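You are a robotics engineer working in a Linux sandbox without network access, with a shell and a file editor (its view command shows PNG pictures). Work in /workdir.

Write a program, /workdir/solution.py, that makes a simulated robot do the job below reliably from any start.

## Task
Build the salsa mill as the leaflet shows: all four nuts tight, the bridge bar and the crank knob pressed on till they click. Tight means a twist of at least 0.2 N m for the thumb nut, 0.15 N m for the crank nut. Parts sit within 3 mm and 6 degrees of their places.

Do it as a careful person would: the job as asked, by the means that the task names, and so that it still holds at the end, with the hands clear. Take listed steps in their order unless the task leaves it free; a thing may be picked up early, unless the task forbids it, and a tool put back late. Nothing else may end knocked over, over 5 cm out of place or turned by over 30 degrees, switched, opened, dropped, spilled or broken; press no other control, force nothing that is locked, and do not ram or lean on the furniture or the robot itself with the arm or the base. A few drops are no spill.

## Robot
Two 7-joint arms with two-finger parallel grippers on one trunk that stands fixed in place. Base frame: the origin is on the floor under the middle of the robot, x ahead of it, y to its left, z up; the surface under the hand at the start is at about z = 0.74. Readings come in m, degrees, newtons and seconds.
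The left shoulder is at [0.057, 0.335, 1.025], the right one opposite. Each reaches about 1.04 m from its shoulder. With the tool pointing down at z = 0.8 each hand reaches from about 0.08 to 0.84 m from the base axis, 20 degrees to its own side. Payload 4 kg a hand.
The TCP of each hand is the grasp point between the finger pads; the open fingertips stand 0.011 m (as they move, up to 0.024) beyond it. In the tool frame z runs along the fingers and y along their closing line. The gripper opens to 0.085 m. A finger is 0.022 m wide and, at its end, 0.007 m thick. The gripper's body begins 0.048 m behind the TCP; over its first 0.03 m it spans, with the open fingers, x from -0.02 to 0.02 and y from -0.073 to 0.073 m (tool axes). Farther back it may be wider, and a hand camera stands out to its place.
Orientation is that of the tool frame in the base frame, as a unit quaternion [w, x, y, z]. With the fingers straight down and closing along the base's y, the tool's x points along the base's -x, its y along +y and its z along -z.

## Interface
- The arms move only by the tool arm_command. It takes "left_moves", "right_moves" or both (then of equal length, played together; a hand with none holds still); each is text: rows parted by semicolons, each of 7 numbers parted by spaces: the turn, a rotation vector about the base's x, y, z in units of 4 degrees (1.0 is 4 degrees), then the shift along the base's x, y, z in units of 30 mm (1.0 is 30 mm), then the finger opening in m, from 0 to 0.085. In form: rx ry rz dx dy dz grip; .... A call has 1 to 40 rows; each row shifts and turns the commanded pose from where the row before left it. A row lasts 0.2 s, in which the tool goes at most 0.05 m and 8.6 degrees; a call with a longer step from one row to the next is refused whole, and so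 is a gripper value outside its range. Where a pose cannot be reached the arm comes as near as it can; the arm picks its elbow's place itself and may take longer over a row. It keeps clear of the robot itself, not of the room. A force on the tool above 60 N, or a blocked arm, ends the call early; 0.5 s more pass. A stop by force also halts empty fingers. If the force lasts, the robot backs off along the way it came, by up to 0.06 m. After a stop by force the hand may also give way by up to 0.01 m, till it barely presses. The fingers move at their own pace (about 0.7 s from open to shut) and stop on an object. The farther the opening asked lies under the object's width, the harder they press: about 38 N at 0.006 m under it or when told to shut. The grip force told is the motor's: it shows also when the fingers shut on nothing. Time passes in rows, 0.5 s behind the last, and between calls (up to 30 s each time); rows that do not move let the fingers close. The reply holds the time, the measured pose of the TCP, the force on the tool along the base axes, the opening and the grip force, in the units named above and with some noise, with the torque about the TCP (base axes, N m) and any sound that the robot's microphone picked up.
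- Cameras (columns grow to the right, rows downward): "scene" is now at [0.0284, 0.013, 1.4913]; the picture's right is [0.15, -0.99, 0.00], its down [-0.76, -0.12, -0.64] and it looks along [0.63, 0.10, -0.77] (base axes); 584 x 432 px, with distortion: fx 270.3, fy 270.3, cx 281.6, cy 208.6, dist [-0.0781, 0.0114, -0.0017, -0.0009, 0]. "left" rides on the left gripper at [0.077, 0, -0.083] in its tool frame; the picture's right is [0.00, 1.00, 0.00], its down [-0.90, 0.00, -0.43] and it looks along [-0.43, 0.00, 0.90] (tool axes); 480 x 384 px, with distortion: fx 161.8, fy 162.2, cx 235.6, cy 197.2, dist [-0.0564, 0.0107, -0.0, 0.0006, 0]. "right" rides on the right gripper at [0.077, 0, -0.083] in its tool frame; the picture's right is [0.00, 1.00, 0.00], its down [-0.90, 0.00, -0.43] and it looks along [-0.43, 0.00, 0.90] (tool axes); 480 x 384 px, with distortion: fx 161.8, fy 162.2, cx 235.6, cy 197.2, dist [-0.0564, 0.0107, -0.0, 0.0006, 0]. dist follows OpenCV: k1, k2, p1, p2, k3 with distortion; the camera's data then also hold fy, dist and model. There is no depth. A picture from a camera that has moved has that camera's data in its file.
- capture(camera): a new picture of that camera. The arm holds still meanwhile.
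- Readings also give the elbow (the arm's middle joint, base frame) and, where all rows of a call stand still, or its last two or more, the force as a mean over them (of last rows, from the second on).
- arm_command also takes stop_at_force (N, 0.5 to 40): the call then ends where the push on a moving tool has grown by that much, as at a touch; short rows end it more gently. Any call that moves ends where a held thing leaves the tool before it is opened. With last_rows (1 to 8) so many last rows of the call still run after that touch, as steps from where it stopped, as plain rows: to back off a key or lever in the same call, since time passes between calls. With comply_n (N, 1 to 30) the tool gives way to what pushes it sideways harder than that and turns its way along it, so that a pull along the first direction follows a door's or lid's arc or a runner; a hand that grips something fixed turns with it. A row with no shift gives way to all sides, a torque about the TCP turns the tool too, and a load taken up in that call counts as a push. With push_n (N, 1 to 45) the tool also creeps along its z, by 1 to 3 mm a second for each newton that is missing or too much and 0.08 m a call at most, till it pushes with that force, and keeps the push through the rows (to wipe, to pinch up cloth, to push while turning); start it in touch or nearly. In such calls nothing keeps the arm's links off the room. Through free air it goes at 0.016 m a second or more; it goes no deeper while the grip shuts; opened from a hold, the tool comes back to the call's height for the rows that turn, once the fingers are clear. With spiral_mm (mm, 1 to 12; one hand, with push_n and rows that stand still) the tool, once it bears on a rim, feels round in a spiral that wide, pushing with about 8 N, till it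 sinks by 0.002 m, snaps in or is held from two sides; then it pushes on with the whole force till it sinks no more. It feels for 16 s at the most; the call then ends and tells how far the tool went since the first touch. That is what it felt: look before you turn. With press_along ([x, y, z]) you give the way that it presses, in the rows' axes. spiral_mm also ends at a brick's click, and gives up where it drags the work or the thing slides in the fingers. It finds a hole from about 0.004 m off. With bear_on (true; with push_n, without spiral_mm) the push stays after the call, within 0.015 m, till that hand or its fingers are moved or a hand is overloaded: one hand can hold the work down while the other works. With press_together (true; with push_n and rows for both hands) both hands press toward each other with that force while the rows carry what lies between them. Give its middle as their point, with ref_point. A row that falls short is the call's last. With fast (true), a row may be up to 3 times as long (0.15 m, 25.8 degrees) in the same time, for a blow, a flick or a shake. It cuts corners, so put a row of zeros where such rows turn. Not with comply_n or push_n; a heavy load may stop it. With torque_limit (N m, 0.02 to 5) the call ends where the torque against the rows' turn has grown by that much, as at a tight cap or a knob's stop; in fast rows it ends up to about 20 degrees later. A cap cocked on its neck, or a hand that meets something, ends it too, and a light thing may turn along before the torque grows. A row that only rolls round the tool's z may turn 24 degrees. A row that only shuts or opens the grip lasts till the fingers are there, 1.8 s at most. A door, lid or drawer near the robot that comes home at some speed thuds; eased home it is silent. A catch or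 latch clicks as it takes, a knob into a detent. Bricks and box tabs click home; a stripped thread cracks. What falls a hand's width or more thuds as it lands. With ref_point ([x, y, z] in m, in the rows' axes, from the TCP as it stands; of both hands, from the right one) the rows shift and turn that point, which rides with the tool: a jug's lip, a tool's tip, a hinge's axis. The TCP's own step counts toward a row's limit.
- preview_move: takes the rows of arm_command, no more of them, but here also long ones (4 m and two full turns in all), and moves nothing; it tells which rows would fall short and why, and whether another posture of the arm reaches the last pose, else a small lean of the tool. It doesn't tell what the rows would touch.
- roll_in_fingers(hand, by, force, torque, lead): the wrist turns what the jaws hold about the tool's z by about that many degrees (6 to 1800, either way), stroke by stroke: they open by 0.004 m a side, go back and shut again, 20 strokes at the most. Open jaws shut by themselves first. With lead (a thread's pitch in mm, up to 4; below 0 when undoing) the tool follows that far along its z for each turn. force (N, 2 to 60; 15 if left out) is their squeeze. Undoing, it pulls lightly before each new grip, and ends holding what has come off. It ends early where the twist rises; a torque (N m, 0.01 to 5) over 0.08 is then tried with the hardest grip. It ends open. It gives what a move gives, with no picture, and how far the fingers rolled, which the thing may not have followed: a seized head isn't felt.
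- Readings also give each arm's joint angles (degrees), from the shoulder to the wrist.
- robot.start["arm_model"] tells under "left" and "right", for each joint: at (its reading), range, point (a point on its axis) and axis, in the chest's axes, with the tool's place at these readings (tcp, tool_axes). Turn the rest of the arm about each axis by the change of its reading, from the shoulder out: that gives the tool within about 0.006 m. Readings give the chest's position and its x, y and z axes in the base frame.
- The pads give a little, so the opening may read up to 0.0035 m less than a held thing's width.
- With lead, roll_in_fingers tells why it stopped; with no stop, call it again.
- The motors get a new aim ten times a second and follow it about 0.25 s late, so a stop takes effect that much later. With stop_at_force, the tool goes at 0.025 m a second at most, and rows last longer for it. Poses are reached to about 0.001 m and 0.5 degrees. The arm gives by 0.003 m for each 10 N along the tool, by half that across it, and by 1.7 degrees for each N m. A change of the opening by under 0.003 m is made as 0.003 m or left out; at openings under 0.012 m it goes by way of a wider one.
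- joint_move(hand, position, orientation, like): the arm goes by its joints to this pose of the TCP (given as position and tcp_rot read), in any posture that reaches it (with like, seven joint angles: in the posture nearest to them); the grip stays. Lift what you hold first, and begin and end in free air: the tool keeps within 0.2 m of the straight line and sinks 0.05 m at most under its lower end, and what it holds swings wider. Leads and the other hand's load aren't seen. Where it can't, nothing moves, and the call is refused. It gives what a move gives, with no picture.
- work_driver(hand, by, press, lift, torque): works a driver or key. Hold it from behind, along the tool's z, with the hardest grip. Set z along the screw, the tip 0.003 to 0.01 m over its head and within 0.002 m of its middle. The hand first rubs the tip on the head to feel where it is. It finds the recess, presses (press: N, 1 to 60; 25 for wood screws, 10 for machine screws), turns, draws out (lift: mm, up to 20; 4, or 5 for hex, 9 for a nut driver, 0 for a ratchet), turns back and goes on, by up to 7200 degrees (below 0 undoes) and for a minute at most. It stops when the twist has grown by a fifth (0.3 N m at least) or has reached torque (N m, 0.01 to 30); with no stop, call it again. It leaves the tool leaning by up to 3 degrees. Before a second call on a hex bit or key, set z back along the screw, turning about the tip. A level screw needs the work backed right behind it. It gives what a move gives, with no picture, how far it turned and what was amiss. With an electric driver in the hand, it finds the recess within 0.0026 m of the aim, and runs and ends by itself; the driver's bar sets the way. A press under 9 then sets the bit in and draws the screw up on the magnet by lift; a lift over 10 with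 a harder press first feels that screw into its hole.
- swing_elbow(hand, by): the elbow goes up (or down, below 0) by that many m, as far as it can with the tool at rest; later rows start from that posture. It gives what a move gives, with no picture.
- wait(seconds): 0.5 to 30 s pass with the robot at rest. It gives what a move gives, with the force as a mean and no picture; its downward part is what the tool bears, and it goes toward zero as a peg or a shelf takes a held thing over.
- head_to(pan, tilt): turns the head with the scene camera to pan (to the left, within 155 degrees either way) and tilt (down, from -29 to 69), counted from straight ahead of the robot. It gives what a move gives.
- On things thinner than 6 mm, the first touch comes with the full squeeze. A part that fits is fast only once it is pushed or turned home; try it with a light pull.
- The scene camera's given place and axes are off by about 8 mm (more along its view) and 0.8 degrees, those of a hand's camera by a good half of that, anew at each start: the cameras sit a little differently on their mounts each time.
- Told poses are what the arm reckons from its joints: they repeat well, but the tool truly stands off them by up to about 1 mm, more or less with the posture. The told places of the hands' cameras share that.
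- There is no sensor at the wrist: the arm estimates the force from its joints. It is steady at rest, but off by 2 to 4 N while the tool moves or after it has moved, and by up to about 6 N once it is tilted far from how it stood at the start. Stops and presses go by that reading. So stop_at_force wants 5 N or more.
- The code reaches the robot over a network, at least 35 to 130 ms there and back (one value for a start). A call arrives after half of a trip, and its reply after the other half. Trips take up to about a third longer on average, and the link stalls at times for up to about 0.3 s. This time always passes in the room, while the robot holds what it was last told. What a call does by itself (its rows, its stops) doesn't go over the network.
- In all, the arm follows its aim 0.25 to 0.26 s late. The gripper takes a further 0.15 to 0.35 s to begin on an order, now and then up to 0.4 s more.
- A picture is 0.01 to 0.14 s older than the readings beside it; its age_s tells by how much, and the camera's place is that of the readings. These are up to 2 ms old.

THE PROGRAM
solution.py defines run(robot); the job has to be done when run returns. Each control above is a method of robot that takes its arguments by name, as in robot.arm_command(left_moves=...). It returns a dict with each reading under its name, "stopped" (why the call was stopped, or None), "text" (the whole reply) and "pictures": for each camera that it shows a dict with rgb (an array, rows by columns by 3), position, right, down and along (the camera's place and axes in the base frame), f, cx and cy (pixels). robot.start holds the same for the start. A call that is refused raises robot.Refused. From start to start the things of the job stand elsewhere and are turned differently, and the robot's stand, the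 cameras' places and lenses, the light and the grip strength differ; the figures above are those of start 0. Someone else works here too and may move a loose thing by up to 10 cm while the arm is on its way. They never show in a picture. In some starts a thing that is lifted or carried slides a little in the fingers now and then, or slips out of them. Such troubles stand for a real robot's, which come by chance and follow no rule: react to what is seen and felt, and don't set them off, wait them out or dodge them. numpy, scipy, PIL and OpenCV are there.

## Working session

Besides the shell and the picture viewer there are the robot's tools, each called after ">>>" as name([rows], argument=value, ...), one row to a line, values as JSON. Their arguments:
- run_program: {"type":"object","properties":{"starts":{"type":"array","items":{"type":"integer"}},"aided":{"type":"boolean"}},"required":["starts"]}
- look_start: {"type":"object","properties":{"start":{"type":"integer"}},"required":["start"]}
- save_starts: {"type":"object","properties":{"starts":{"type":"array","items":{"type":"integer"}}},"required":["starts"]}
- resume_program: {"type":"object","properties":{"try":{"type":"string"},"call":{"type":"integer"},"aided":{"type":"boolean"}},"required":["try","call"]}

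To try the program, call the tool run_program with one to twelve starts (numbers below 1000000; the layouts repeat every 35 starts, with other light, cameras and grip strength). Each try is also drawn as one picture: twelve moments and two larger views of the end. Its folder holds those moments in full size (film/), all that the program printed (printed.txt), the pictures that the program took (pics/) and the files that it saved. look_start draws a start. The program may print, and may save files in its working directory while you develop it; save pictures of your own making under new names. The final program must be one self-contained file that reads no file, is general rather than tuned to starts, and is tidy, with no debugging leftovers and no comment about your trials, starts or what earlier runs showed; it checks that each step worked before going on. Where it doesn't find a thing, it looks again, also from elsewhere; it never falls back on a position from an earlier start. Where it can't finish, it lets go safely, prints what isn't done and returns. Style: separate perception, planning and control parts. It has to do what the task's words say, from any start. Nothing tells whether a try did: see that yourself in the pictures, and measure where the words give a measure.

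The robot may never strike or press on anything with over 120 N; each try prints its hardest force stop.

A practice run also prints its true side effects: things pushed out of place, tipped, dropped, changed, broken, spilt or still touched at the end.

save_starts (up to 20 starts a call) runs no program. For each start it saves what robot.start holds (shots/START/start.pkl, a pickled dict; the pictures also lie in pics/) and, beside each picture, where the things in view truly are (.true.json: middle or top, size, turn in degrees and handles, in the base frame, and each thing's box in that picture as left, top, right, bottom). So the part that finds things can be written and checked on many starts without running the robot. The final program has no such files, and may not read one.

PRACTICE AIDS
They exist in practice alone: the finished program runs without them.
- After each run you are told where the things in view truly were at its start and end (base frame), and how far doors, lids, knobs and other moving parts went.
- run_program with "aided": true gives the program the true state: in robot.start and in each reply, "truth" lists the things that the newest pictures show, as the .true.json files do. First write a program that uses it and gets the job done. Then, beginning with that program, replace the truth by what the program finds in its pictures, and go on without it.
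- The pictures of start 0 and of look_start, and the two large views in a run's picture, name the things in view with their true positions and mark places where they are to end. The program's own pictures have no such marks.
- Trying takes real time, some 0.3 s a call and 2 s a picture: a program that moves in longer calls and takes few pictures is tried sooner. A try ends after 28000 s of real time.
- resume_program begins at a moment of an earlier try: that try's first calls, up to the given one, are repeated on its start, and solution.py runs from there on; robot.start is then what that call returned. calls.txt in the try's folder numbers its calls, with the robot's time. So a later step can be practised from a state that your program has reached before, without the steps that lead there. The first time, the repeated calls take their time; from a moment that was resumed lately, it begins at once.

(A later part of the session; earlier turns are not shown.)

>>> run_program(starts=[9,12], aided=true)

```text
start 9: the program ran to its end; ended at 224 s after 165 calls; force stops 0; side effects: none; picture: runs/008_start9/film.png
truly, at the start (base frame, m): mill base middle [0.545, 0.089, 0.814], turned -95.0 degrees; catch bowl middle [0.392, 0.282, 0.781], turned -61.0 degrees; mill leg middle [0.657, 0.273, 0.802], turned -88.0 degrees; mill leg middle [0.597, 0.271, 0.802], turned -88.0 degrees; mill leg middle [0.537, 0.269, 0.802], turned -88.0 degrees; carrier ring middle [0.582, 0.446, 0.772], turned -88.0 degrees; hopper middle [0.563, -0.163, 0.789], turned 171.0 degrees; sieve disc middle [0.338, 0.06, 0.753], turned 173.0 degrees; paddle rotor middle [0.431, -0.328, 0.795], turned -108.0 degrees; coil spring middle [0.69, -0.301, 0.751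], turned -122.0 degrees; crank arm middle [0.35, -0.284, 0.78], turned -90.0 degrees; thumb nut middle [0.336, 0.604, 0.748], turned 21.0 degrees; thumb nut middle [0.436, 0.584, 0.748], turned 92.0 degrees; thumb nut middle [0.409, 0.524, 0.76], turned -118.0 degrees; bridge bar middle [0.35, -0.13, 0.768], turned -90.0 degrees; crank nut middle [0.401, -0.075, 0.76], turned -91.0 degrees
truly, at the end (base frame, m): mill base middle [0.545, 0.089, 0.814], turned -95.0 degrees; catch bowl middle [0.545, 0.089, 0.789], turned -60.0 degrees; mill leg middle [0.498, 0.023, 0.81], turned -89.0 degrees; mill leg middle [0.511, 0.162, 0.81], turned -88.0 degrees; mill leg middle [0.625, 0.081, 0.81], turned -87.0 degrees; carrier ring middle [0.558, 0.098, 0.864], turned -85.0 degrees; hopper middle [0.563, -0.163, 0.789], turned 171.0 degrees; sieve disc middle [0.338, 0.058, 0.753], turned 173.0 degrees; paddle rotor middle [0.431, -0.328, 0.795], turned -108.0 degrees; coil spring middle [0.69, -0.301, 0.751], turned -122.0 degrees; crank arm middle [0.35, -0.284, 0.78], turned -90.0 degrees; thumb nut middle [0.354, 0.088, 0.756], turned 32.0 degrees; bridge bar middle [0.35, -0.13, 0.768], turned -90.0 degrees; crank nut middle [0.401, -0.075, 0.76], turned -91.0 degrees; crank knob middle [0.664, -0.39, 0.753], turned -114.0 degrees; carrier board middle [0.513, 0.448, 0.767], turned -87.0 degrees

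start 12: the program ran to its end; ended at 22 s after 9 calls; force stops 0; side effects: none; picture: runs/008_start12/film.png
truly, at the start (base frame, m): mill base middle [0.728, 0.103, 0.814], turned -90.0 degrees; catch bowl middle [0.512, 0.164, 0.769], turned -122.0 degrees; mill leg middle [0.78, 0.265, 0.802], turned -90.0 degrees; mill leg middle [0.72, 0.265, 0.802], turned -90.0 degrees; mill leg middle [0.66, 0.265, 0.802], turned -90.0 degrees; carrier ring middle [0.712, 0.44, 0.772], turned -90.0 degrees; hopper middle [0.763, -0.153, 0.789], turned -98.0 degrees; sieve disc middle [0.626, -0.086, 0.765], turned -98.0 degrees; paddle rotor middle [0.63, -0.408, 0.783], turned 161.0 degrees; coil spring middle [0.681, -0.328, 0.763], turned 114.0 degrees; crank arm middle [0.509, -0.264, 0.78], turned -98.0 degrees; thumb nut middle [0.482, 0.571, 0.748], turned 78.0 degrees; thumb nut middle [0.559, 0.401, 0.76], turned -37.0 degrees; thumb nut middle [0.721, 0.326, 0.76], turned 167.0 degrees; bridge bar middle [0.529, -0.112, 0.768], turned -98.0 degrees; crank nut middle [0.796, -0.363, 0.76], turned 106.0 degrees
truly, at the end (base frame, m): mill base middle [0.68, 0.126, 0.814], turned -65.0 degrees; catch bowl middle [0.512, 0.164, 0.769], turned -122.0 degrees; mill leg middle [0.78, 0.265, 0.802], turned -90.0 degrees; mill leg middle [0.72, 0.265, 0.802], turned -90.0 degrees; mill leg middle [0.66, 0.265, 0.802], turned -90.0 degrees; carrier ring middle [0.712, 0.44, 0.772], turned -90.0 degrees; hopper middle [0.763, -0.153, 0.789], turned -98.0 degrees; sieve disc middle [0.626, -0.086, 0.765], turned -98.0 degrees; paddle rotor middle [0.63, -0.408, 0.783], turned 161.0 degrees; coil spring middle [0.681, -0.328, 0.763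], turned 114.0 degrees; crank arm middle [0.509, -0.264, 0.78], turned -98.0 degrees; thumb nut middle [0.482, 0.571, 0.748], turned 78.0 degrees; thumb nut middle [0.559, 0.401, 0.76], turned -37.0 degrees; thumb nut middle [0.721, 0.326, 0.76], turned 167.0 degrees; bridge bar middle [0.529, -0.112, 0.768], turned -98.0 degrees; crank nut middle [0.796, -0.363, 0.76], turned 106.0 degrees
```

```bash
cd /workdir && ls -la . src tools runs && wc -l src/*.py tools/*.py exp.py
```

```text
.:
total 116
drwxr-xr-x 10 agent agent  4096 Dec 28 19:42 .
drwxr-xr-x 22 root  root   4096 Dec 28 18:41 ..
drwxr-xr-x  2 agent agent  4096 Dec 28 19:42 __pycache__
-rw-r--r--  1 agent agent 23424 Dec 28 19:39 build_src.py
-rw-r--r--  1 agent agent  2198 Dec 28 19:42 exp.py
drwxr-xr-x  2 agent agent  4096 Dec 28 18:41 pics
drwxr-xr-x 10 agent agent  4096 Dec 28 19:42 runs
drwxr-xr-x 22 agent agent  4096 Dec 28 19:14 shots
-rw-r--r--  1 agent agent 41724 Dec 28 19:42 solution.py
drwxr-xr-x  2 agent agent  4096 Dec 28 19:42 src
drwxr-xr-x  3 agent agent  4096 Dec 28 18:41 start0
drwxr-xr-x  2 agent agent  4096 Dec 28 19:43 tools
drwxr-xr-x  2 agent agent  4096 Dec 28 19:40 view

runs:
total 40
drwxr-xr-x 10 agent agent 4096 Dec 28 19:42 .
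drwxr-xr-x 10 agent agent 4096 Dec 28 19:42 ..
drwxr-xr-x  3 agent agent 4096 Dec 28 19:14 002_start1
drwxr-xr-x  4 agent agent 4096 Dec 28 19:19 003_start4
drwxr-xr-x  4 agent agent 4096 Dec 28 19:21 004_start4
drwxr-xr-x  4 agent agent 4096 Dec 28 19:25 005_start4
drwxr-xr-x  4 agent agent 4096 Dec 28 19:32 006_start4
drwxr-xr-x  4 agent agent 4096 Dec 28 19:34 007_start4
drwxr-xr-x  5 agent agent 4096 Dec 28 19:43 008_start12
drwxr-xr-x  5 agent agent 4096 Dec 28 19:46 008_start9

src:
total 56
drwxr-xr-x  2 agent agent 4096 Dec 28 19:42 .
drwxr-xr-x 10 agent agent 4096 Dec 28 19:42 ..
-rw-r--r--  1 agent agent 3114 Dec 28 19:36 a_geometry.py
-rw-r--r--  1 agent agent 8447 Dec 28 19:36 b_shapes.py
-rw-r--r--  1 agent agent 3563 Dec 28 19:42 c_models.py
-rw-r--r--  1 agent agent 8687 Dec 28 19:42 d_view.py
-rw-r--r--  1 agent agent 3014 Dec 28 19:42 e_calibrate.py
-rw-r--r--  1 agent agent 4378 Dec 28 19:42 k_reach.py
-rw-r--r--  1 agent agent 3326 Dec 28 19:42 p_arm.py

tools:
total 72
drwxr-xr-x  2 agent agent 4096 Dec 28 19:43 .
drwxr-xr-x 10 agent agent 4096 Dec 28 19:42 ..
-rw-r--r--  1 agent agent 1802 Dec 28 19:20 base.py
-rw-r--r--  1 agent agent 2948 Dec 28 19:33 cal0.py
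-rw-r--r--  1 agent agent  293 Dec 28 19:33 cal4.pkl
-rw-r--r--  1 agent agent 4336 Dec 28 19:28 dev.py
-rw-r--r--  1 agent agent 1744 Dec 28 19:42 devx.py
-rw-r--r--  1 agent agent 2315 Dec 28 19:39 geo1.py
-rw-r--r--  1 agent agent 2673 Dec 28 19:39 geo2.py
-rw-r--r--  1 agent agent 2862 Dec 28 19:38 lab.py
-rwxr-xr-x  1 agent agent  106 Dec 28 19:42 mk.sh
-rw-r--r--  1 agent agent 1018 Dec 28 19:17 mont.py
-rw-r--r--  1 agent agent  751 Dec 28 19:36 pm.py
-rw-r--r--  1 agent agent 1301 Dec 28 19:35 rect.py
-rw-r--r--  1 agent agent  944 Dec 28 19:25 show.py
-rw-r--r--  1 agent agent  621 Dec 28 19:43 state9.pkl
-rw-r--r--  1 agent agent 3253 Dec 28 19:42 x1.py
  118 src/a_geometry.py
  166 src/b_shapes.py
   61 src/c_models.py
  154 src/d_view.py
   53 src/e_calibrate.py
   81 src/k_reach.py
   94 src/p_arm.py
   33 tools/base.py
   50 tools/cal0.py
   74 tools/dev.py
   29 tools/devx.py
   30 tools/geo1.py
   32 tools/geo2.py
   44 tools/lab.py
   19 tools/mont.py
   11 tools/pm.py
   20 tools/rect.py
   16 tools/show.py
   51 tools/x1.py
   35 exp.py
 1171 total
```

```bash
cd /workdir && cat src/a_geometry.py src/b_shapes.py src/c_models.py
```

```text
"""Builds the salsa mill shown on the leaflet with two arms and their hand cameras.

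The file has five parts: geometry, the shapes of the things, perception, planning and
control, followed by the steps of the job. Lengths are in metres and angles in degrees,
except in the tables of shapes, which are in millimetres.
"""
import itertools

import cv2
import numpy as np
from scipy import ndimage
from scipy.optimize import least_squares
from scipy.spatial.transform import Rotation

# ======================================================================================
# Geometry
# ======================================================================================

MM = 0.001
X_AXIS, Y_AXIS, UP = np.eye(3)
TOOL_DOWN = np.diag([-1.0, 1.0, -1.0])


def norm(v, axis=None):
    return np.linalg.norm(v, axis=axis)


def unit(v):
    v = np.asarray(v, float)
    return v / np.maximum(np.linalg.norm(v, axis=-1, keepdims=True), 1e-12)


def wrap(angle, period=360.0):
    return (angle + period / 2) % period - period / 2


def heading(angle):
    return np.array([np.cos(np.radians(angle)), np.sin(np.radians(angle)), 0.0])


def azimuth(v):
    return np.degrees(np.arctan2(v[1], v[0]))


def angle_between(a, b):
    return np.degrees(np.arctan2(norm(np.cross(a, b)), np.dot(a, b)))


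def spin(rotvec):
    """Rotation matrix of a rotation vector in radians."""
    return cv2.Rodrigues(np.asarray(rotvec, float))[0]


def rotvec_of(R):
    return Rotation.from_matrix(R).as_rotvec()


def turn(axis, angle):
    return spin(unit(axis) * np.radians(angle))


def shortest_turn(a, b):
    """The least rotation that takes direction a to direction b."""
    axis = np.cross(a, b)
    if norm(axis) < 1e-9:
        axis = np.cross(a, X_AXIS if abs(a[0]) < 0.9 else Y_AXIS)
    return turn(axis, angle_between(a, b))


class Pose:
    """A rigid placement: position p and rotation matrix R."""

    def __init__(self, p=(0, 0, 0), R=None):
        self.p = np.array(p, float)
        self.R = np.eye(3) if R is None else np.array(R, float)

    def __matmul__(self, other):
        return Pose(self.p + self.R @ other.p, self.R @ other.R)

    def inverse(self):
        return Pose(-self.R.T @ self.p, self.R.T)

    def apply(self, points):
        return np.asarray(points, float) @ self.R.T + self.p

    def local(self, points):
        return (np.asarray(points, float) - self.p) @ self.R

    def shifted(self, by):
        return Pose(self.p + by, self.R)

    def raised(self, by):
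        return self.shifted(UP * by)

    def turned(self, R, about=None):
        about = self.p if about is None else about
        return Pose(about + R @ (self.p - about), R @ self.R)

    @property
    def axis(self):
        return self.R[:, 2]

    @property
    def tilt(self):
        return angle_between(self.axis, UP)

    @property
    def yaw(self):
        return azimuth((shortest_turn(self.axis, UP) @ self.R)[:, 0])


def upright(p, yaw=0.0):
    return Pose(p, turn(UP, yaw))


def turn_between(a, b):
    """The angle by which two poses differ."""
    return np.degrees(norm(rotvec_of(a.R @ b.R.T)))


# ======================================================================================
# Shapes
# ======================================================================================

class Lathe:
    """A body of revolution about a line parallel to z; its (radius, z) outline runs anticlockwise."""

    def __init__(self, outline, at=(0, 0)):
        self.outline = np.array(outline, float) * MM
        self.at = np.array([at[0], at[1], 0.0]) * MM
        start, end = self.outline, np.roll(self.outline, -1, axis=0)
        self.normals = unit((end - start)[:, ::-1] * [1, -1])
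        real = (start[:, 0] > 0) | (end[:, 0] > 0)
        self.start, self.end, self.face_normals = start[real], end[real], self.normals[real]

    def ring(self, radius, z, step):
        count = max(10, int(2 * np.pi * radius / step))
        angles = (np.arange(count) + 0.5) * 2 * np.pi / count
        outward = np.c_[np.cos(angles), np.sin(angles), np.zeros(count)]
        return self.at + outward * radius + UP * z, outward

    def creases(self, step):
        """Points, tangents and the normals of the two faces along each sharp edge."""
        for (radius, z), before, after in zip(self.outline, np.roll(self.normals, 1, axis=0), self.normals):
            if radius > 0 and before @ after < 0.995:
                points, outward = self.ring(radius, z, step)
                yield (points, np.cross(UP, outward), outward * before[0] + UP * before[1],
                       outward * after[0] + UP * after[1])

    def silhouettes(self, eye, step):
        """Points, tangents and normals of the lines where the curved faces turn away from the eye."""
        eye = eye - self.at
        for a, b, (n_r, n_z) in zip(self.start, self.end, self.face_normals):
            length = norm(b - a)
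            if n_r < 0.3 or length < 2 * MM:
                continue
            cosine = (a[0] - (eye[2] - a[1]) * n_z / n_r) / max(norm(eye[:2]), 1e-9)
            if abs(cosine) > 0.98:
                continue
            count = max(1, int(length / step))
            radius, z = (a + (b - a) * ((np.arange(count) + 0.5) / count)[:, None]).T
            for side in (-1, 1):
                outward = heading(azimuth(eye) + side * np.degrees(np.arccos(cosine)))
                tangent = (outward * (b - a)[0] + UP * (b - a)[1]) / length
                yield (self.at + radius[:, None] * outward + z[:, None] * UP, np.tile(tangent, (count, 1)),
                       np.tile(outward * n_r + UP * n_z, (count, 1)))

    def first_hit(self, eye, rays):
        """For each ray, the multiple of it at which it first meets the body (inf if it never does)."""
        eye = eye - self.at
        (r0, z0), (r1, z1) = self.start.T, self.end.T
        flat = np.abs(z1 - z0) < 1e-7
        dd, de, dz = (rays[:, :2] ** 2).sum(1)[:, None], (rays[:, :2] @ eye[:2])[:, None], rays[:, 2:]
        ee = eye[:2] @ eye[:2]
        best = np.full(len(rays), np.inf)
        with np.errstate(all="ignore"):
            if flat.any():
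                t = (z0[flat] - eye[2]) / dz
                r2 = dd * t * t + 2 * de * t + ee
                hit = (t > 0) & (r2 >= np.minimum(r0, r1)[flat] ** 2) & (r2 <= np.maximum(r0, r1)[flat] ** 2)
                best = np.where(hit, t, np.inf).min(1)
            r0, z0, r1, z1 = r0[~flat], z0[~flat], r1[~flat], z1[~flat]
            slope = (r1 - r0) / (z1 - z0)
            at_eye = r0 + slope * (eye[2] - z0)
            a, b, c = dd - (slope * dz) ** 2, de - at_eye * slope * dz, ee - at_eye ** 2
            root = np.sqrt(b * b - a * c)
            for t in ((-b - root) / a, (-b + root) / a):
                z = eye[2] + t * dz
                hit = (t > 0) & (z >= np.minimum(z0, z1)) & (z <= np.maximum(z0, z1))
                best = np.minimum(best, np.where(hit, t, np.inf).min(1))
        return best

    def surface(self, step):
        rings = []
        for a, b in zip(self.start, self.end):
            for share in np.linspace(0, 1, int(norm(b - a) / step) + 1, endpoint=False):
                rings.append(self.ring(*(a + (b - a) * share), step)[0])
        return np.vstack(rings)


class Box:
    """A cuboid, given by its middle, its full size and its rotation."""

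    def __init__(self, middle, size, R=None):
        self.pose = Pose(np.array(middle, float) * MM, R)
        self.half = np.array(size, float) * MM / 2

    def creases(self, step):
        R = self.pose.R
        for i, j, k in ((0, 1, 2), (1, 2, 0), (2, 0, 1)):
            count = int(2 * self.half[i] / step)
            along = ((np.arange(count) + 0.5) / max(count, 1) * 2 - 1)[:, None] * self.half[i] * R[:, i]
            for sign_j, sign_k in itertools.product((-1, 1), repeat=2):
                n_j, n_k = sign_j * R[:, j], sign_k * R[:, k]
                points = self.pose.p + along + n_j * self.half[j] + n_k * self.half[k]
                yield points, np.tile(R[:, i], (count, 1)), np.tile(n_j, (count, 1)), np.tile(n_k, (count, 1))

    def silhouettes(self, eye, step):
        return ()

    def first_hit(self, eye, rays):
        eye, rays = self.pose.local(eye), rays @ self.pose.R
        with np.errstate(all="ignore"):
            one, other = (-self.half - eye) / rays, (self.half - eye) / rays
        enter, leave = np.minimum(one, other).max(1), np.maximum(one, other).min(1)
        return np.where((enter <= leave) & (enter > 0), enter, np.inf)

    def surface(self, step):
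        ticks = [np.linspace(-h, h, int(2 * h / step) + 2) for h in self.half]
        grid = np.stack(np.meshgrid(*ticks), axis=-1).reshape(-1, 3)
        return self.pose.apply(grid[(np.abs(grid) > self.half - 1e-9).any(1)])

    def distance(self, points):
        beyond = np.abs(self.pose.local(points)) - self.half
        return norm(np.maximum(beyond, 0), axis=1) + np.minimum(beyond.max(1), 0)

    def corners(self):
        return self.pose.apply(np.array(list(itertools.product((-1, 1), repeat=3))) * self.half)


def tube(inner, outer, z0, z1, at=(0, 0)):
    return Lathe([(inner, z0), (outer, z0), (outer, z1), (inner, z1)], at)


def pin(radius, z0, z1, at=(0, 0), chamfer=0.0):
    top = [(radius, z1 - chamfer), (radius - chamfer, z1)] if chamfer else [(radius, z1)]
    return Lathe([(0, z0), (radius, z0), *top, (0, z1)], at)


class Shape:
    """A rigid thing: solid bodies, and openings whose top edges show on its upper faces."""

    def __init__(self, bodies, openings=(), step=2.0):
        self.bodies, self.step = list(bodies), step * MM
        edges = [edge for body in self.bodies for edge in body.creases(self.step)]
        for opening in openings:
            edges += [(p, t, np.tile(UP, (len(p), 1)), np.tile(UP, (len(p), 1)))
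                      for p, t, n1, n2 in opening.creases(self.step * 0.6)
                      if len(p) and max(n1[0, 2], n2[0, 2]) > 0.9]
        self.points, self.tangents, self.normals_1, self.normals_2 = map(np.vstack, zip(*edges))
        self.cloud = np.vstack([body.surface(4 * MM) for body in self.bodies])
        self.middle = (self.cloud.min(0) + self.cloud.max(0)) / 2
        self.radius = norm(self.cloud - self.middle, axis=1).max()

    def first_hit(self, eye, rays):
        hits = np.full(len(rays), np.inf)
        near = norm(np.cross(unit(rays), self.middle - eye), axis=1) < self.radius + MM
        if near.any():
            hits[near] = np.min([body.first_hit(eye, rays[near]) for body in self.bodies], axis=0)
        return hits

    def edges(self, eye):
        """The edges that an eye sees: points, tangents, outward normals and which of them are outlines."""
        to_eye = unit(eye - self.points)
        facing_1, facing_2 = (self.normals_1 * to_eye).sum(1), (self.normals_2 * to_eye).sum(1)
        outline = (facing_1 > 0.02) != (facing_2 > 0.02)
        sharp = ((self.normals_1 * self.normals_2).sum(1) < 0.9) | (self.normals_1[:, 2] + self.normals_2[:, 2] > 1.999)
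        keep = outline | (sharp & (facing_1 > 0.02))
        parts = [(self.points[keep], self.tangents[keep], unit(self.normals_1 + self.normals_2)[keep], outline[keep])]
        parts += [(*line, np.ones(len(line[0]), bool))
                  for body in self.bodies for line in body.silhouettes(eye, self.step)]
        points, tangents, normals, outline = map(np.concatenate, zip(*parts))
        seen = self.first_hit(eye, points + normals * 0.3 * MM - eye) > 1
        return points[seen], tangents[seen], normals[seen], outline[seen]


ROD_CIRCLE = 80
RODS = [tuple(ROD_CIRCLE * heading(a)[:2]) for a in (90, 210, 330)]



def nut_shape(bore, collar, head):
    return Shape([Lathe([(bore, 0), (collar, 0), (collar, 6), (head, 6), (head, 16), (bore, 16)])], step=1.2)


SHAPES = {
    "base": Shape([Lathe([(0, 0), (97, 0), (100, 3.5), (100, 19.5), (0, 19.5)]), tube(39.3, 42.5, 19.5, 23.5),
                   *[pin(4, 19.5, 148, at, 1.2) for at in RODS]], step=3),
    "bowl": Shape([Lathe([(0, 0), (36, 0), (50, 30), (50, 58), (46.4, 58), (46.4, 30), (31, 6), (0, 6)])], step=3),
    "leg": Shape([tube(4.7, 10.8, 0, 100)]),
    "ring": Shape([Lathe([(55, 0), (71, 0), (71, 8), (57, 8), (55, 6)]), *[tube(5, 12.6, 0, 8, at) for at in RODS],
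                   *[Box((x, y, 12), (6, 5, 8)) for x in (-67, 67) for y in (-10, 10)]], step=2.5),
    "thumb nut": nut_shape(4.4, 8, 12.5),
    "hopper": Shape([Lathe([(43.6, 0), (52, 0), (54, 3), (54, 20), (61, 20), (61, 23), (57, 24), (67.6, 60),
                            (64.5, 60), (51.2, 20), (51.2, 4), (43.6, 4)]),
                     *[Box((x, 0, 58.5), (25, 23.6, 3)) for x in (-77.5, 77.5)],
                     *[pin(3, 60, 74, (x, 0), 1) for x in (-80, 80)],
                     *[Box((x, 0, 23), (14, 10, 5)) for x in (-64, 64)]], step=3),
    "sieve": Shape([pin(49.3, 0, 3), pin(7.7, 3, 26, chamfer=1.5)], step=2.5),
    "rotor": Shape([Lathe([(9.3, 0), (13, 0), (13, 30), (0, 30), (0, 26), (9.3, 26)]), pin(6.2, 30, 66),
                    Box((0, 0, 70), (8, 8, 8)), pin(2.4, 74, 86, chamfer=0.7),
                    *[Box((28 * side, 0, 8.6), (34, 25.8, 2.6), turn(X_AXIS, 32 * side)) for side in (-1, 1)]]),
    "spring": Shape([tube(7.4, 9.8, 0, 22)], step=1.2),
    "bar": Shape([Box((0, 0, 4), (180, 26, 8))], [pin(7.5, 0, 8), *[pin(3.7, 0, 8, (x, 0)) for x in (-80, 80)]]),
    "crank": Shape([Box((32, 0, 4), (86, 22, 8)), pin(3.7, 8, 32, (64, 0), 1)], [Box((0, 0, 4), (9.3, 9.3, 8))],
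                   step=1.5),
    "knob": Shape([Lathe([(4.5, 0), (10.3, 0), (10.8, 23), (14, 33), (14, 38), (8.5, 44), (0, 44), (0, 26),
                          (4.5, 26)])], step=1.5),
    "crank nut": nut_shape(3.6, 8, 13.2),
}


def tip_depth(opening):
    """How far the fingertips stand beyond the TCP; the fingers swing on links."""
    link = 57 * MM
    return 24.3 * MM - link + np.sqrt(link ** 2 - (opening / 2 - 6 * MM) ** 2)


def hand_boxes(opening):
    """The gripper with its camera and wrist as boxes in the tool frame; the two pads come first."""
    half, tip = opening / 2 / MM, tip_depth(opening) / MM
    pads, links = [], []
    for side in (-1, 1):
        pads.append(Box((0, side * (half + 3.6), tip - 19), (22, 7.2, 38)))
        links.append(Box((0, side * (half + 10), tip - 23), (22, 6.5, 36)))
        links.append(Box((0, side * (half + 16), tip - 47.5), (28, 30, 13)))
        for (y0, z0), (y1, z1), width in (((half + 27, tip - 50), (57 + half / 5, -62 - half * 0.6), 36),
                                          ((half + 7, tip - 44), (13, -68), 39)):
            slant = turn(X_AXIS, np.degrees(np.arctan2(z1 - z0, side * (y1 - y0))))
            links.append(Box((0, side * (y0 + y1) / 2, (z0 + z1) / 2),
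                             (width, np.hypot(y1 - y0, z1 - z0) + 10, 13), slant))
    body = [Box((0, 0, -60), (40, 58, 24)), Box((0, 0, -85), (40, 112, 30)), Box((0, 0, -130), (76, 76, 64)),
            Box((-44, 0, -102), (29, 36, 41)), Box((53, 0, -153), (40, 98, 30)), Box((0, 0, -250), (84, 84, 180)),
            Box((70, 0, -104), (56, 30, 44))]
    return pads + links + body
```

```bash
cd /workdir && cat src/d_view.py src/e_calibrate.py
```

```text
# ======================================================================================
# Perception: pictures
# ======================================================================================

NOMINAL_MOUNT = Pose([0.077, 0, -0.083], turn(Y_AXIS, -25.5) @ turn(UP, 90))


class View:
    """One picture with the place of its camera and whatever of the hand stands in its way.

    A hand camera is placed from the TCP reading, so that what it sees is in the frame the arm moves in.
    """

    def __init__(self, picture, tcp=None, opening=None, mount=NOMINAL_MOUNT):
        self.rgb = np.ascontiguousarray(picture["rgb"])
        axes = Rotation.from_matrix(np.array([picture["right"], picture["down"], picture["along"]]).T).as_matrix()
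        self.tool = None if tcp is None else Pose(tcp, axes @ NOMINAL_MOUNT.R.T)
        self.pose = Pose(picture["position"], axes) if tcp is None else self.tool @ mount
        self.matrix = np.array([[picture["f"], 0, picture["cx"]],
                                [0, picture.get("fy", picture["f"]), picture["cy"]], [0, 0, 1.0]])
        self.distortion = np.array(picture.get("dist", np.zeros(5)), float)
        self.hand = [] if tcp is None else hand_boxes(opening)[:-1]
        red, green, blue = np.moveaxis(cv2.GaussianBlur(self.rgb.astype(np.float32), (0, 0), 0.5), 2, 0)
        self.channels = np.dstack([(red + 2 * green + blue) / 4, (red - green) * 0.9, ((red + green) / 2 - blue) * 0.8])

    def project(self, points):
        """Pixels of points; those behind the camera or far off its axis come out far outside."""
        local = self.pose.local(points).reshape(-1, 3)
        x, y = (local[:, :2] / np.maximum(local[:, 2:], 1e-3)).T
        r2 = x * x + y * y
        k1, k2, p1, p2, k3 = self.distortion
        gain = 1 + r2 * (k1 + r2 * (k2 + r2 * k3))
        u = (x * gain + 2 * p1 * x * y + p2 * (r2 + 2 * x * x)) * self.matrix[0, 0] + self.matrix[0, 2]
        v = (y * gain + p1 * (r2 + 2 * y * y) + 2 * p2 * x * y) * self.matrix[1, 1] + self.matrix[1, 2]
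        return np.where(((local[:, 2] > 0.01) & (r2 < 5))[:, None], np.c_[u, v], -1000.0)

    def bearings(self, pixels):
        """Unit rays through pixels, in the camera's axes."""
        flat = cv2.undistortPointsIter(np.array(pixels, float).reshape(-1, 1, 2), self.matrix, self.distortion,
                                       None, None, (cv2.TERM_CRITERIA_COUNT, 25, 0)).reshape(-1, 2)
        return unit(np.c_[flat, np.ones(len(flat))])

    def at_height(self, pixels, z):
        rays = self.bearings(pixels) @ self.pose.R.T
        return self.pose.p + rays * ((z - self.pose.p[2]) / np.minimum(rays[:, 2], -1e-3))[:, None]

    def shows(self, points, others=()):
        """Which points lie in the picture, hidden neither by the hand nor by other (shape, pose) pairs."""
        pixels = self.project(points)
        seen = ((pixels > 4) & (pixels < np.array(self.rgb.shape[1::-1]) - 5)).all(1)
        blockers = [(box, self.tool) for box in self.hand] + list(others)
        for body, pose in blockers:
            if seen.any():
                eye = pose.local(self.pose.p)
                seen[seen] = body.first_hit(eye, pose.local(points[seen]) - eye) > 0.99
        return seen


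def sample(image, pixels):
    """Interpolates an image at an array of pixel positions (rows, columns, 2)."""
    return cv2.remap(image, pixels.astype(np.float32), None, cv2.INTER_CUBIC, borderMode=cv2.BORDER_REPLICATE)


class Edges:
    """The visible edges of a posed shape in some views, with the contrast steps found across each.

    For every edge point, `offsets` and `strengths` list the steps along its normal in the picture,
    and `motion` tells how many pixels it moves along that normal for a small shift and turn of the shape.
    """

    PEAKS = 5
    HALF_CONTRAST = 7.0

    def __init__(self, shape, pose, views, reach, others=()):
        self.centre = pose.apply(shape.middle)
        found = [self.measure(shape, pose, view, reach, others, index) for index, view in enumerate(views)]
        found = [part for part in found if part is not None]
        self.count = sum(len(part[0]) for part in found)
        if self.count:
            (self.motion, self.offsets, self.strengths, self.outline, self.pixels, self.across, self.points,
             self.view_index) = map(np.concatenate, zip(*found))

    def measure(self, shape, pose, view, reach, others, index):
        points, tangents, normals, outline = shape.edges(pose.local(view.pose.p))
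        points, tangents, normals = pose.apply(points), tangents @ pose.R.T, normals @ pose.R.T
        pixels = view.project(points)
        slopes = np.stack([(view.project(points + step) - pixels) / 1e-4 for step in np.eye(3) * 1e-4], axis=2)
        along = np.einsum("nij,nj->ni", slopes, tangents)
        keep = view.shows(points, others) & (norm(along, axis=1) > 0.2 * norm(slopes, axis=(1, 2)))
        if not keep.any():
            return None
        points, normals, outline, pixels, slopes, along = (a[keep] for a in (points, normals, outline, pixels, slopes,
                                                                             unit(along)))
        across = along[:, ::-1] * [1, -1]
        per_shift = np.einsum("ni,nij->nj", across, slopes)
        outward = np.where((per_shift * normals).sum(1) < 0, -1.0, 1.0)[:, None]
        across, per_shift = across * outward, per_shift * outward
        steps = np.arange(-reach - 1.25, reach + 1.3, 0.5)
        line = pixels[:, None] + steps[None, :, None] * across[:, None]
        profile = sum(sample(view.channels, line + side * along[:, None]) for side in (-1, 0, 1)) / 3
        slope = norm(profile[:, 3:] - profile[:, :-3], axis=2) / 1.5
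        left, middle, right = slope[:, :-2], slope[:, 1:-1], slope[:, 2:]
        height = np.where((middle >= left) & (middle > right), middle, 0)
        place = steps[1:-4] + 0.75 + 0.25 * (left - right) / np.minimum(left - 2 * middle + right, -1e-6)
        best = np.argsort(-height, axis=1)[:, :self.PEAKS]
        height, place = np.take_along_axis(height, best, 1), np.take_along_axis(place, best, 1)
        strength = height ** 2 / (height ** 2 + self.HALF_CONTRAST ** 2)
        motion = np.c_[per_shift, np.cross(points - self.centre, per_shift)]
        return (motion, np.where(height > 0, place, 99), strength, outline, pixels, across, points,
                np.full(len(points), index))

    def support(self, blur, changes=None):
        """Per edge point (and per candidate change of pose), how well a contrast step backs it: 0 to 1."""
        moved = np.zeros((1, self.count)) if changes is None else changes @ self.motion.T
        miss = (self.offsets[None] - moved[..., None]).astype(np.float32) / blur
        return (self.strengths * np.exp(-0.5 * np.minimum(miss * miss, 50))).max(2)

    def solve(self, prior, offset, blurs, change):
        """The small change of pose that best explains the steps, under a Gaussian prior on it."""
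        for blur in blurs:
            miss = self.offsets - (self.motion @ change)[:, None]
            weights = self.strengths * np.exp(-0.5 * np.minimum((miss / blur) ** 2, 50))
            weights /= weights.sum(1, keepdims=True) + 0.25
            scale = 0.25 / blur ** 2
            information = (self.motion * weights.sum(1)[:, None]).T @ self.motion * scale + prior
            pull = self.motion.T @ (weights * self.offsets).sum(1) * scale - prior @ offset
            change = np.linalg.solve(information, pull)
        return change


def moved_by(pose, centre, change):
    return pose.turned(spin(change[3:]), centre).shifted(change[:3])


def looseness(xy, z, tilt, yaw, R=np.eye(3)):
    """The information matrix of a prior with these spreads, in the axes R; xy and tilt may be pairs."""
    spread = np.r_[np.broadcast_to(xy, 2), z, np.radians(np.broadcast_to(tilt, 2)), np.radians(yaw)]
    axes = np.kron(np.eye(2), R)
    return axes @ np.diag(1 / spread ** 2) @ axes.T


def refine(shape, pose, views, prior, others=(), blurs=(2.0, 1.0, 0.6), anchor=None):
    """Draws a pose onto the edges in the views; returns it with the share of its edges that are backed."""
    anchor = anchor or pose
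    for blur in blurs:
        edges = Edges(shape, pose, views, 2.5 * blur + 1, others)
        if edges.count < 12:
            return pose, 0.0
        offset = np.r_[edges.centre - anchor.apply(shape.middle), rotvec_of(pose.R @ anchor.R.T)]
        change = edges.solve(prior, offset, [blur] * 3 + [blur * 0.8] * 3, np.zeros(6))
        pose = moved_by(pose, edges.centre, change)
    return pose, np.average(edges.support(0.7, change[None])[0], weights=1 + edges.outline)


def texture_features(view):
    """Bearings and descriptors of the textured spots in the part of a picture that the fingers leave free."""
    grey = cv2.resize(cv2.cvtColor(view.rgb, cv2.COLOR_RGB2GRAY), None, fx=2, fy=2, interpolation=cv2.INTER_CUBIC)
    free = np.zeros(grey.shape, np.uint8)
    free[:int(len(grey) * 0.6)] = 255
    finder = cv2.SIFT_create(1200, contrastThreshold=0.02, enable_precise_upscale=True)
    spots, descriptors = finder.detectAndCompute(grey, free)
    if len(spots) < 2:
        return np.zeros((0, 3)), np.zeros((0, 128), np.float32)
    pixels = (np.array([spot.pt for spot in spots]) + 0.5) / 2 - 0.5
    return view.bearings(pixels), np.sqrt(descriptors / descriptors.sum(1, keepdims=True)).astype(np.float32)


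def calibrate_mount(views):
    """Where a hand camera truly sits on its tool, from spots matched between views.

    Returns the mount and the spread of its position.
    """
    features = [texture_features(view) for view in views]
    matches = [(i, j, *features[i][0][best.queryIdx], *features[j][0][best.trainIdx])
               for i, j in itertools.combinations(range(len(views)), 2)
               if len(features[i][0]) and len(features[j][0]) and norm(views[i].pose.p - views[j].pose.p) > 0.03
               for best, second in cv2.BFMatcher().knnMatch(features[i][1], features[j][1], k=2)
               if best.distance < 0.75 * second.distance]
    if len(matches) < 30:
        return NOMINAL_MOUNT, np.inf
    matches = np.array(matches)
    first, second = matches[:, :2].astype(int).T
    nominal = [view.tool @ NOMINAL_MOUNT for view in views]
    places, axes = np.array([pose.p for pose in nominal]), np.array([pose.R for pose in nominal])
    spread = np.array([4 * MM, 4 * MM, 7 * MM, 0.01, 0.01, 0.01])

    def crossing(error):
        """Per match: by how many pixels its two rays miss each other, their range, and where they meet."""
        eyes, turns = places + axes @ (error * spread)[:3], axes @ spin((error * spread)[3:])
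        a = np.einsum("nij,nj->ni", turns[first], matches[:, 2:5])
        b = np.einsum("nij,nj->ni", turns[second], matches[:, 5:8])
        baseline = eyes[second] - eyes[first]
        plane_a, plane_b, both = np.cross(baseline, b), np.cross(a, baseline), np.cross(a, b)
        miss = (a * plane_a).sum(1) / np.sqrt((plane_a ** 2 + plane_b ** 2).sum(1)) * views[0].matrix[0, 0]
        reach = (plane_a * both).sum(1) / np.maximum((both ** 2).sum(1), 1e-12)
        return miss, reach, eyes[first] + a * reach[:, None]

    error = np.zeros(6)
    miss, reach, _ = crossing(error)
    usable = (np.abs(miss) < 12) & (reach > 0.05) & (reach < 0.6)
    for scale in (3, 1, 0.4, 0.25):
        fit = least_squares(lambda e: np.r_[crossing(e)[0][usable], 0.1 * e], error, loss="cauchy", f_scale=scale)
        error = fit.x
    doubt = 0.3 * np.sqrt(np.diag(np.linalg.pinv(fit.jac.T @ fit.jac))) * spread
    return NOMINAL_MOUNT @ Pose((error * spread)[:3], spin((error * spread)[3:])), norm(doubt[:3])
```

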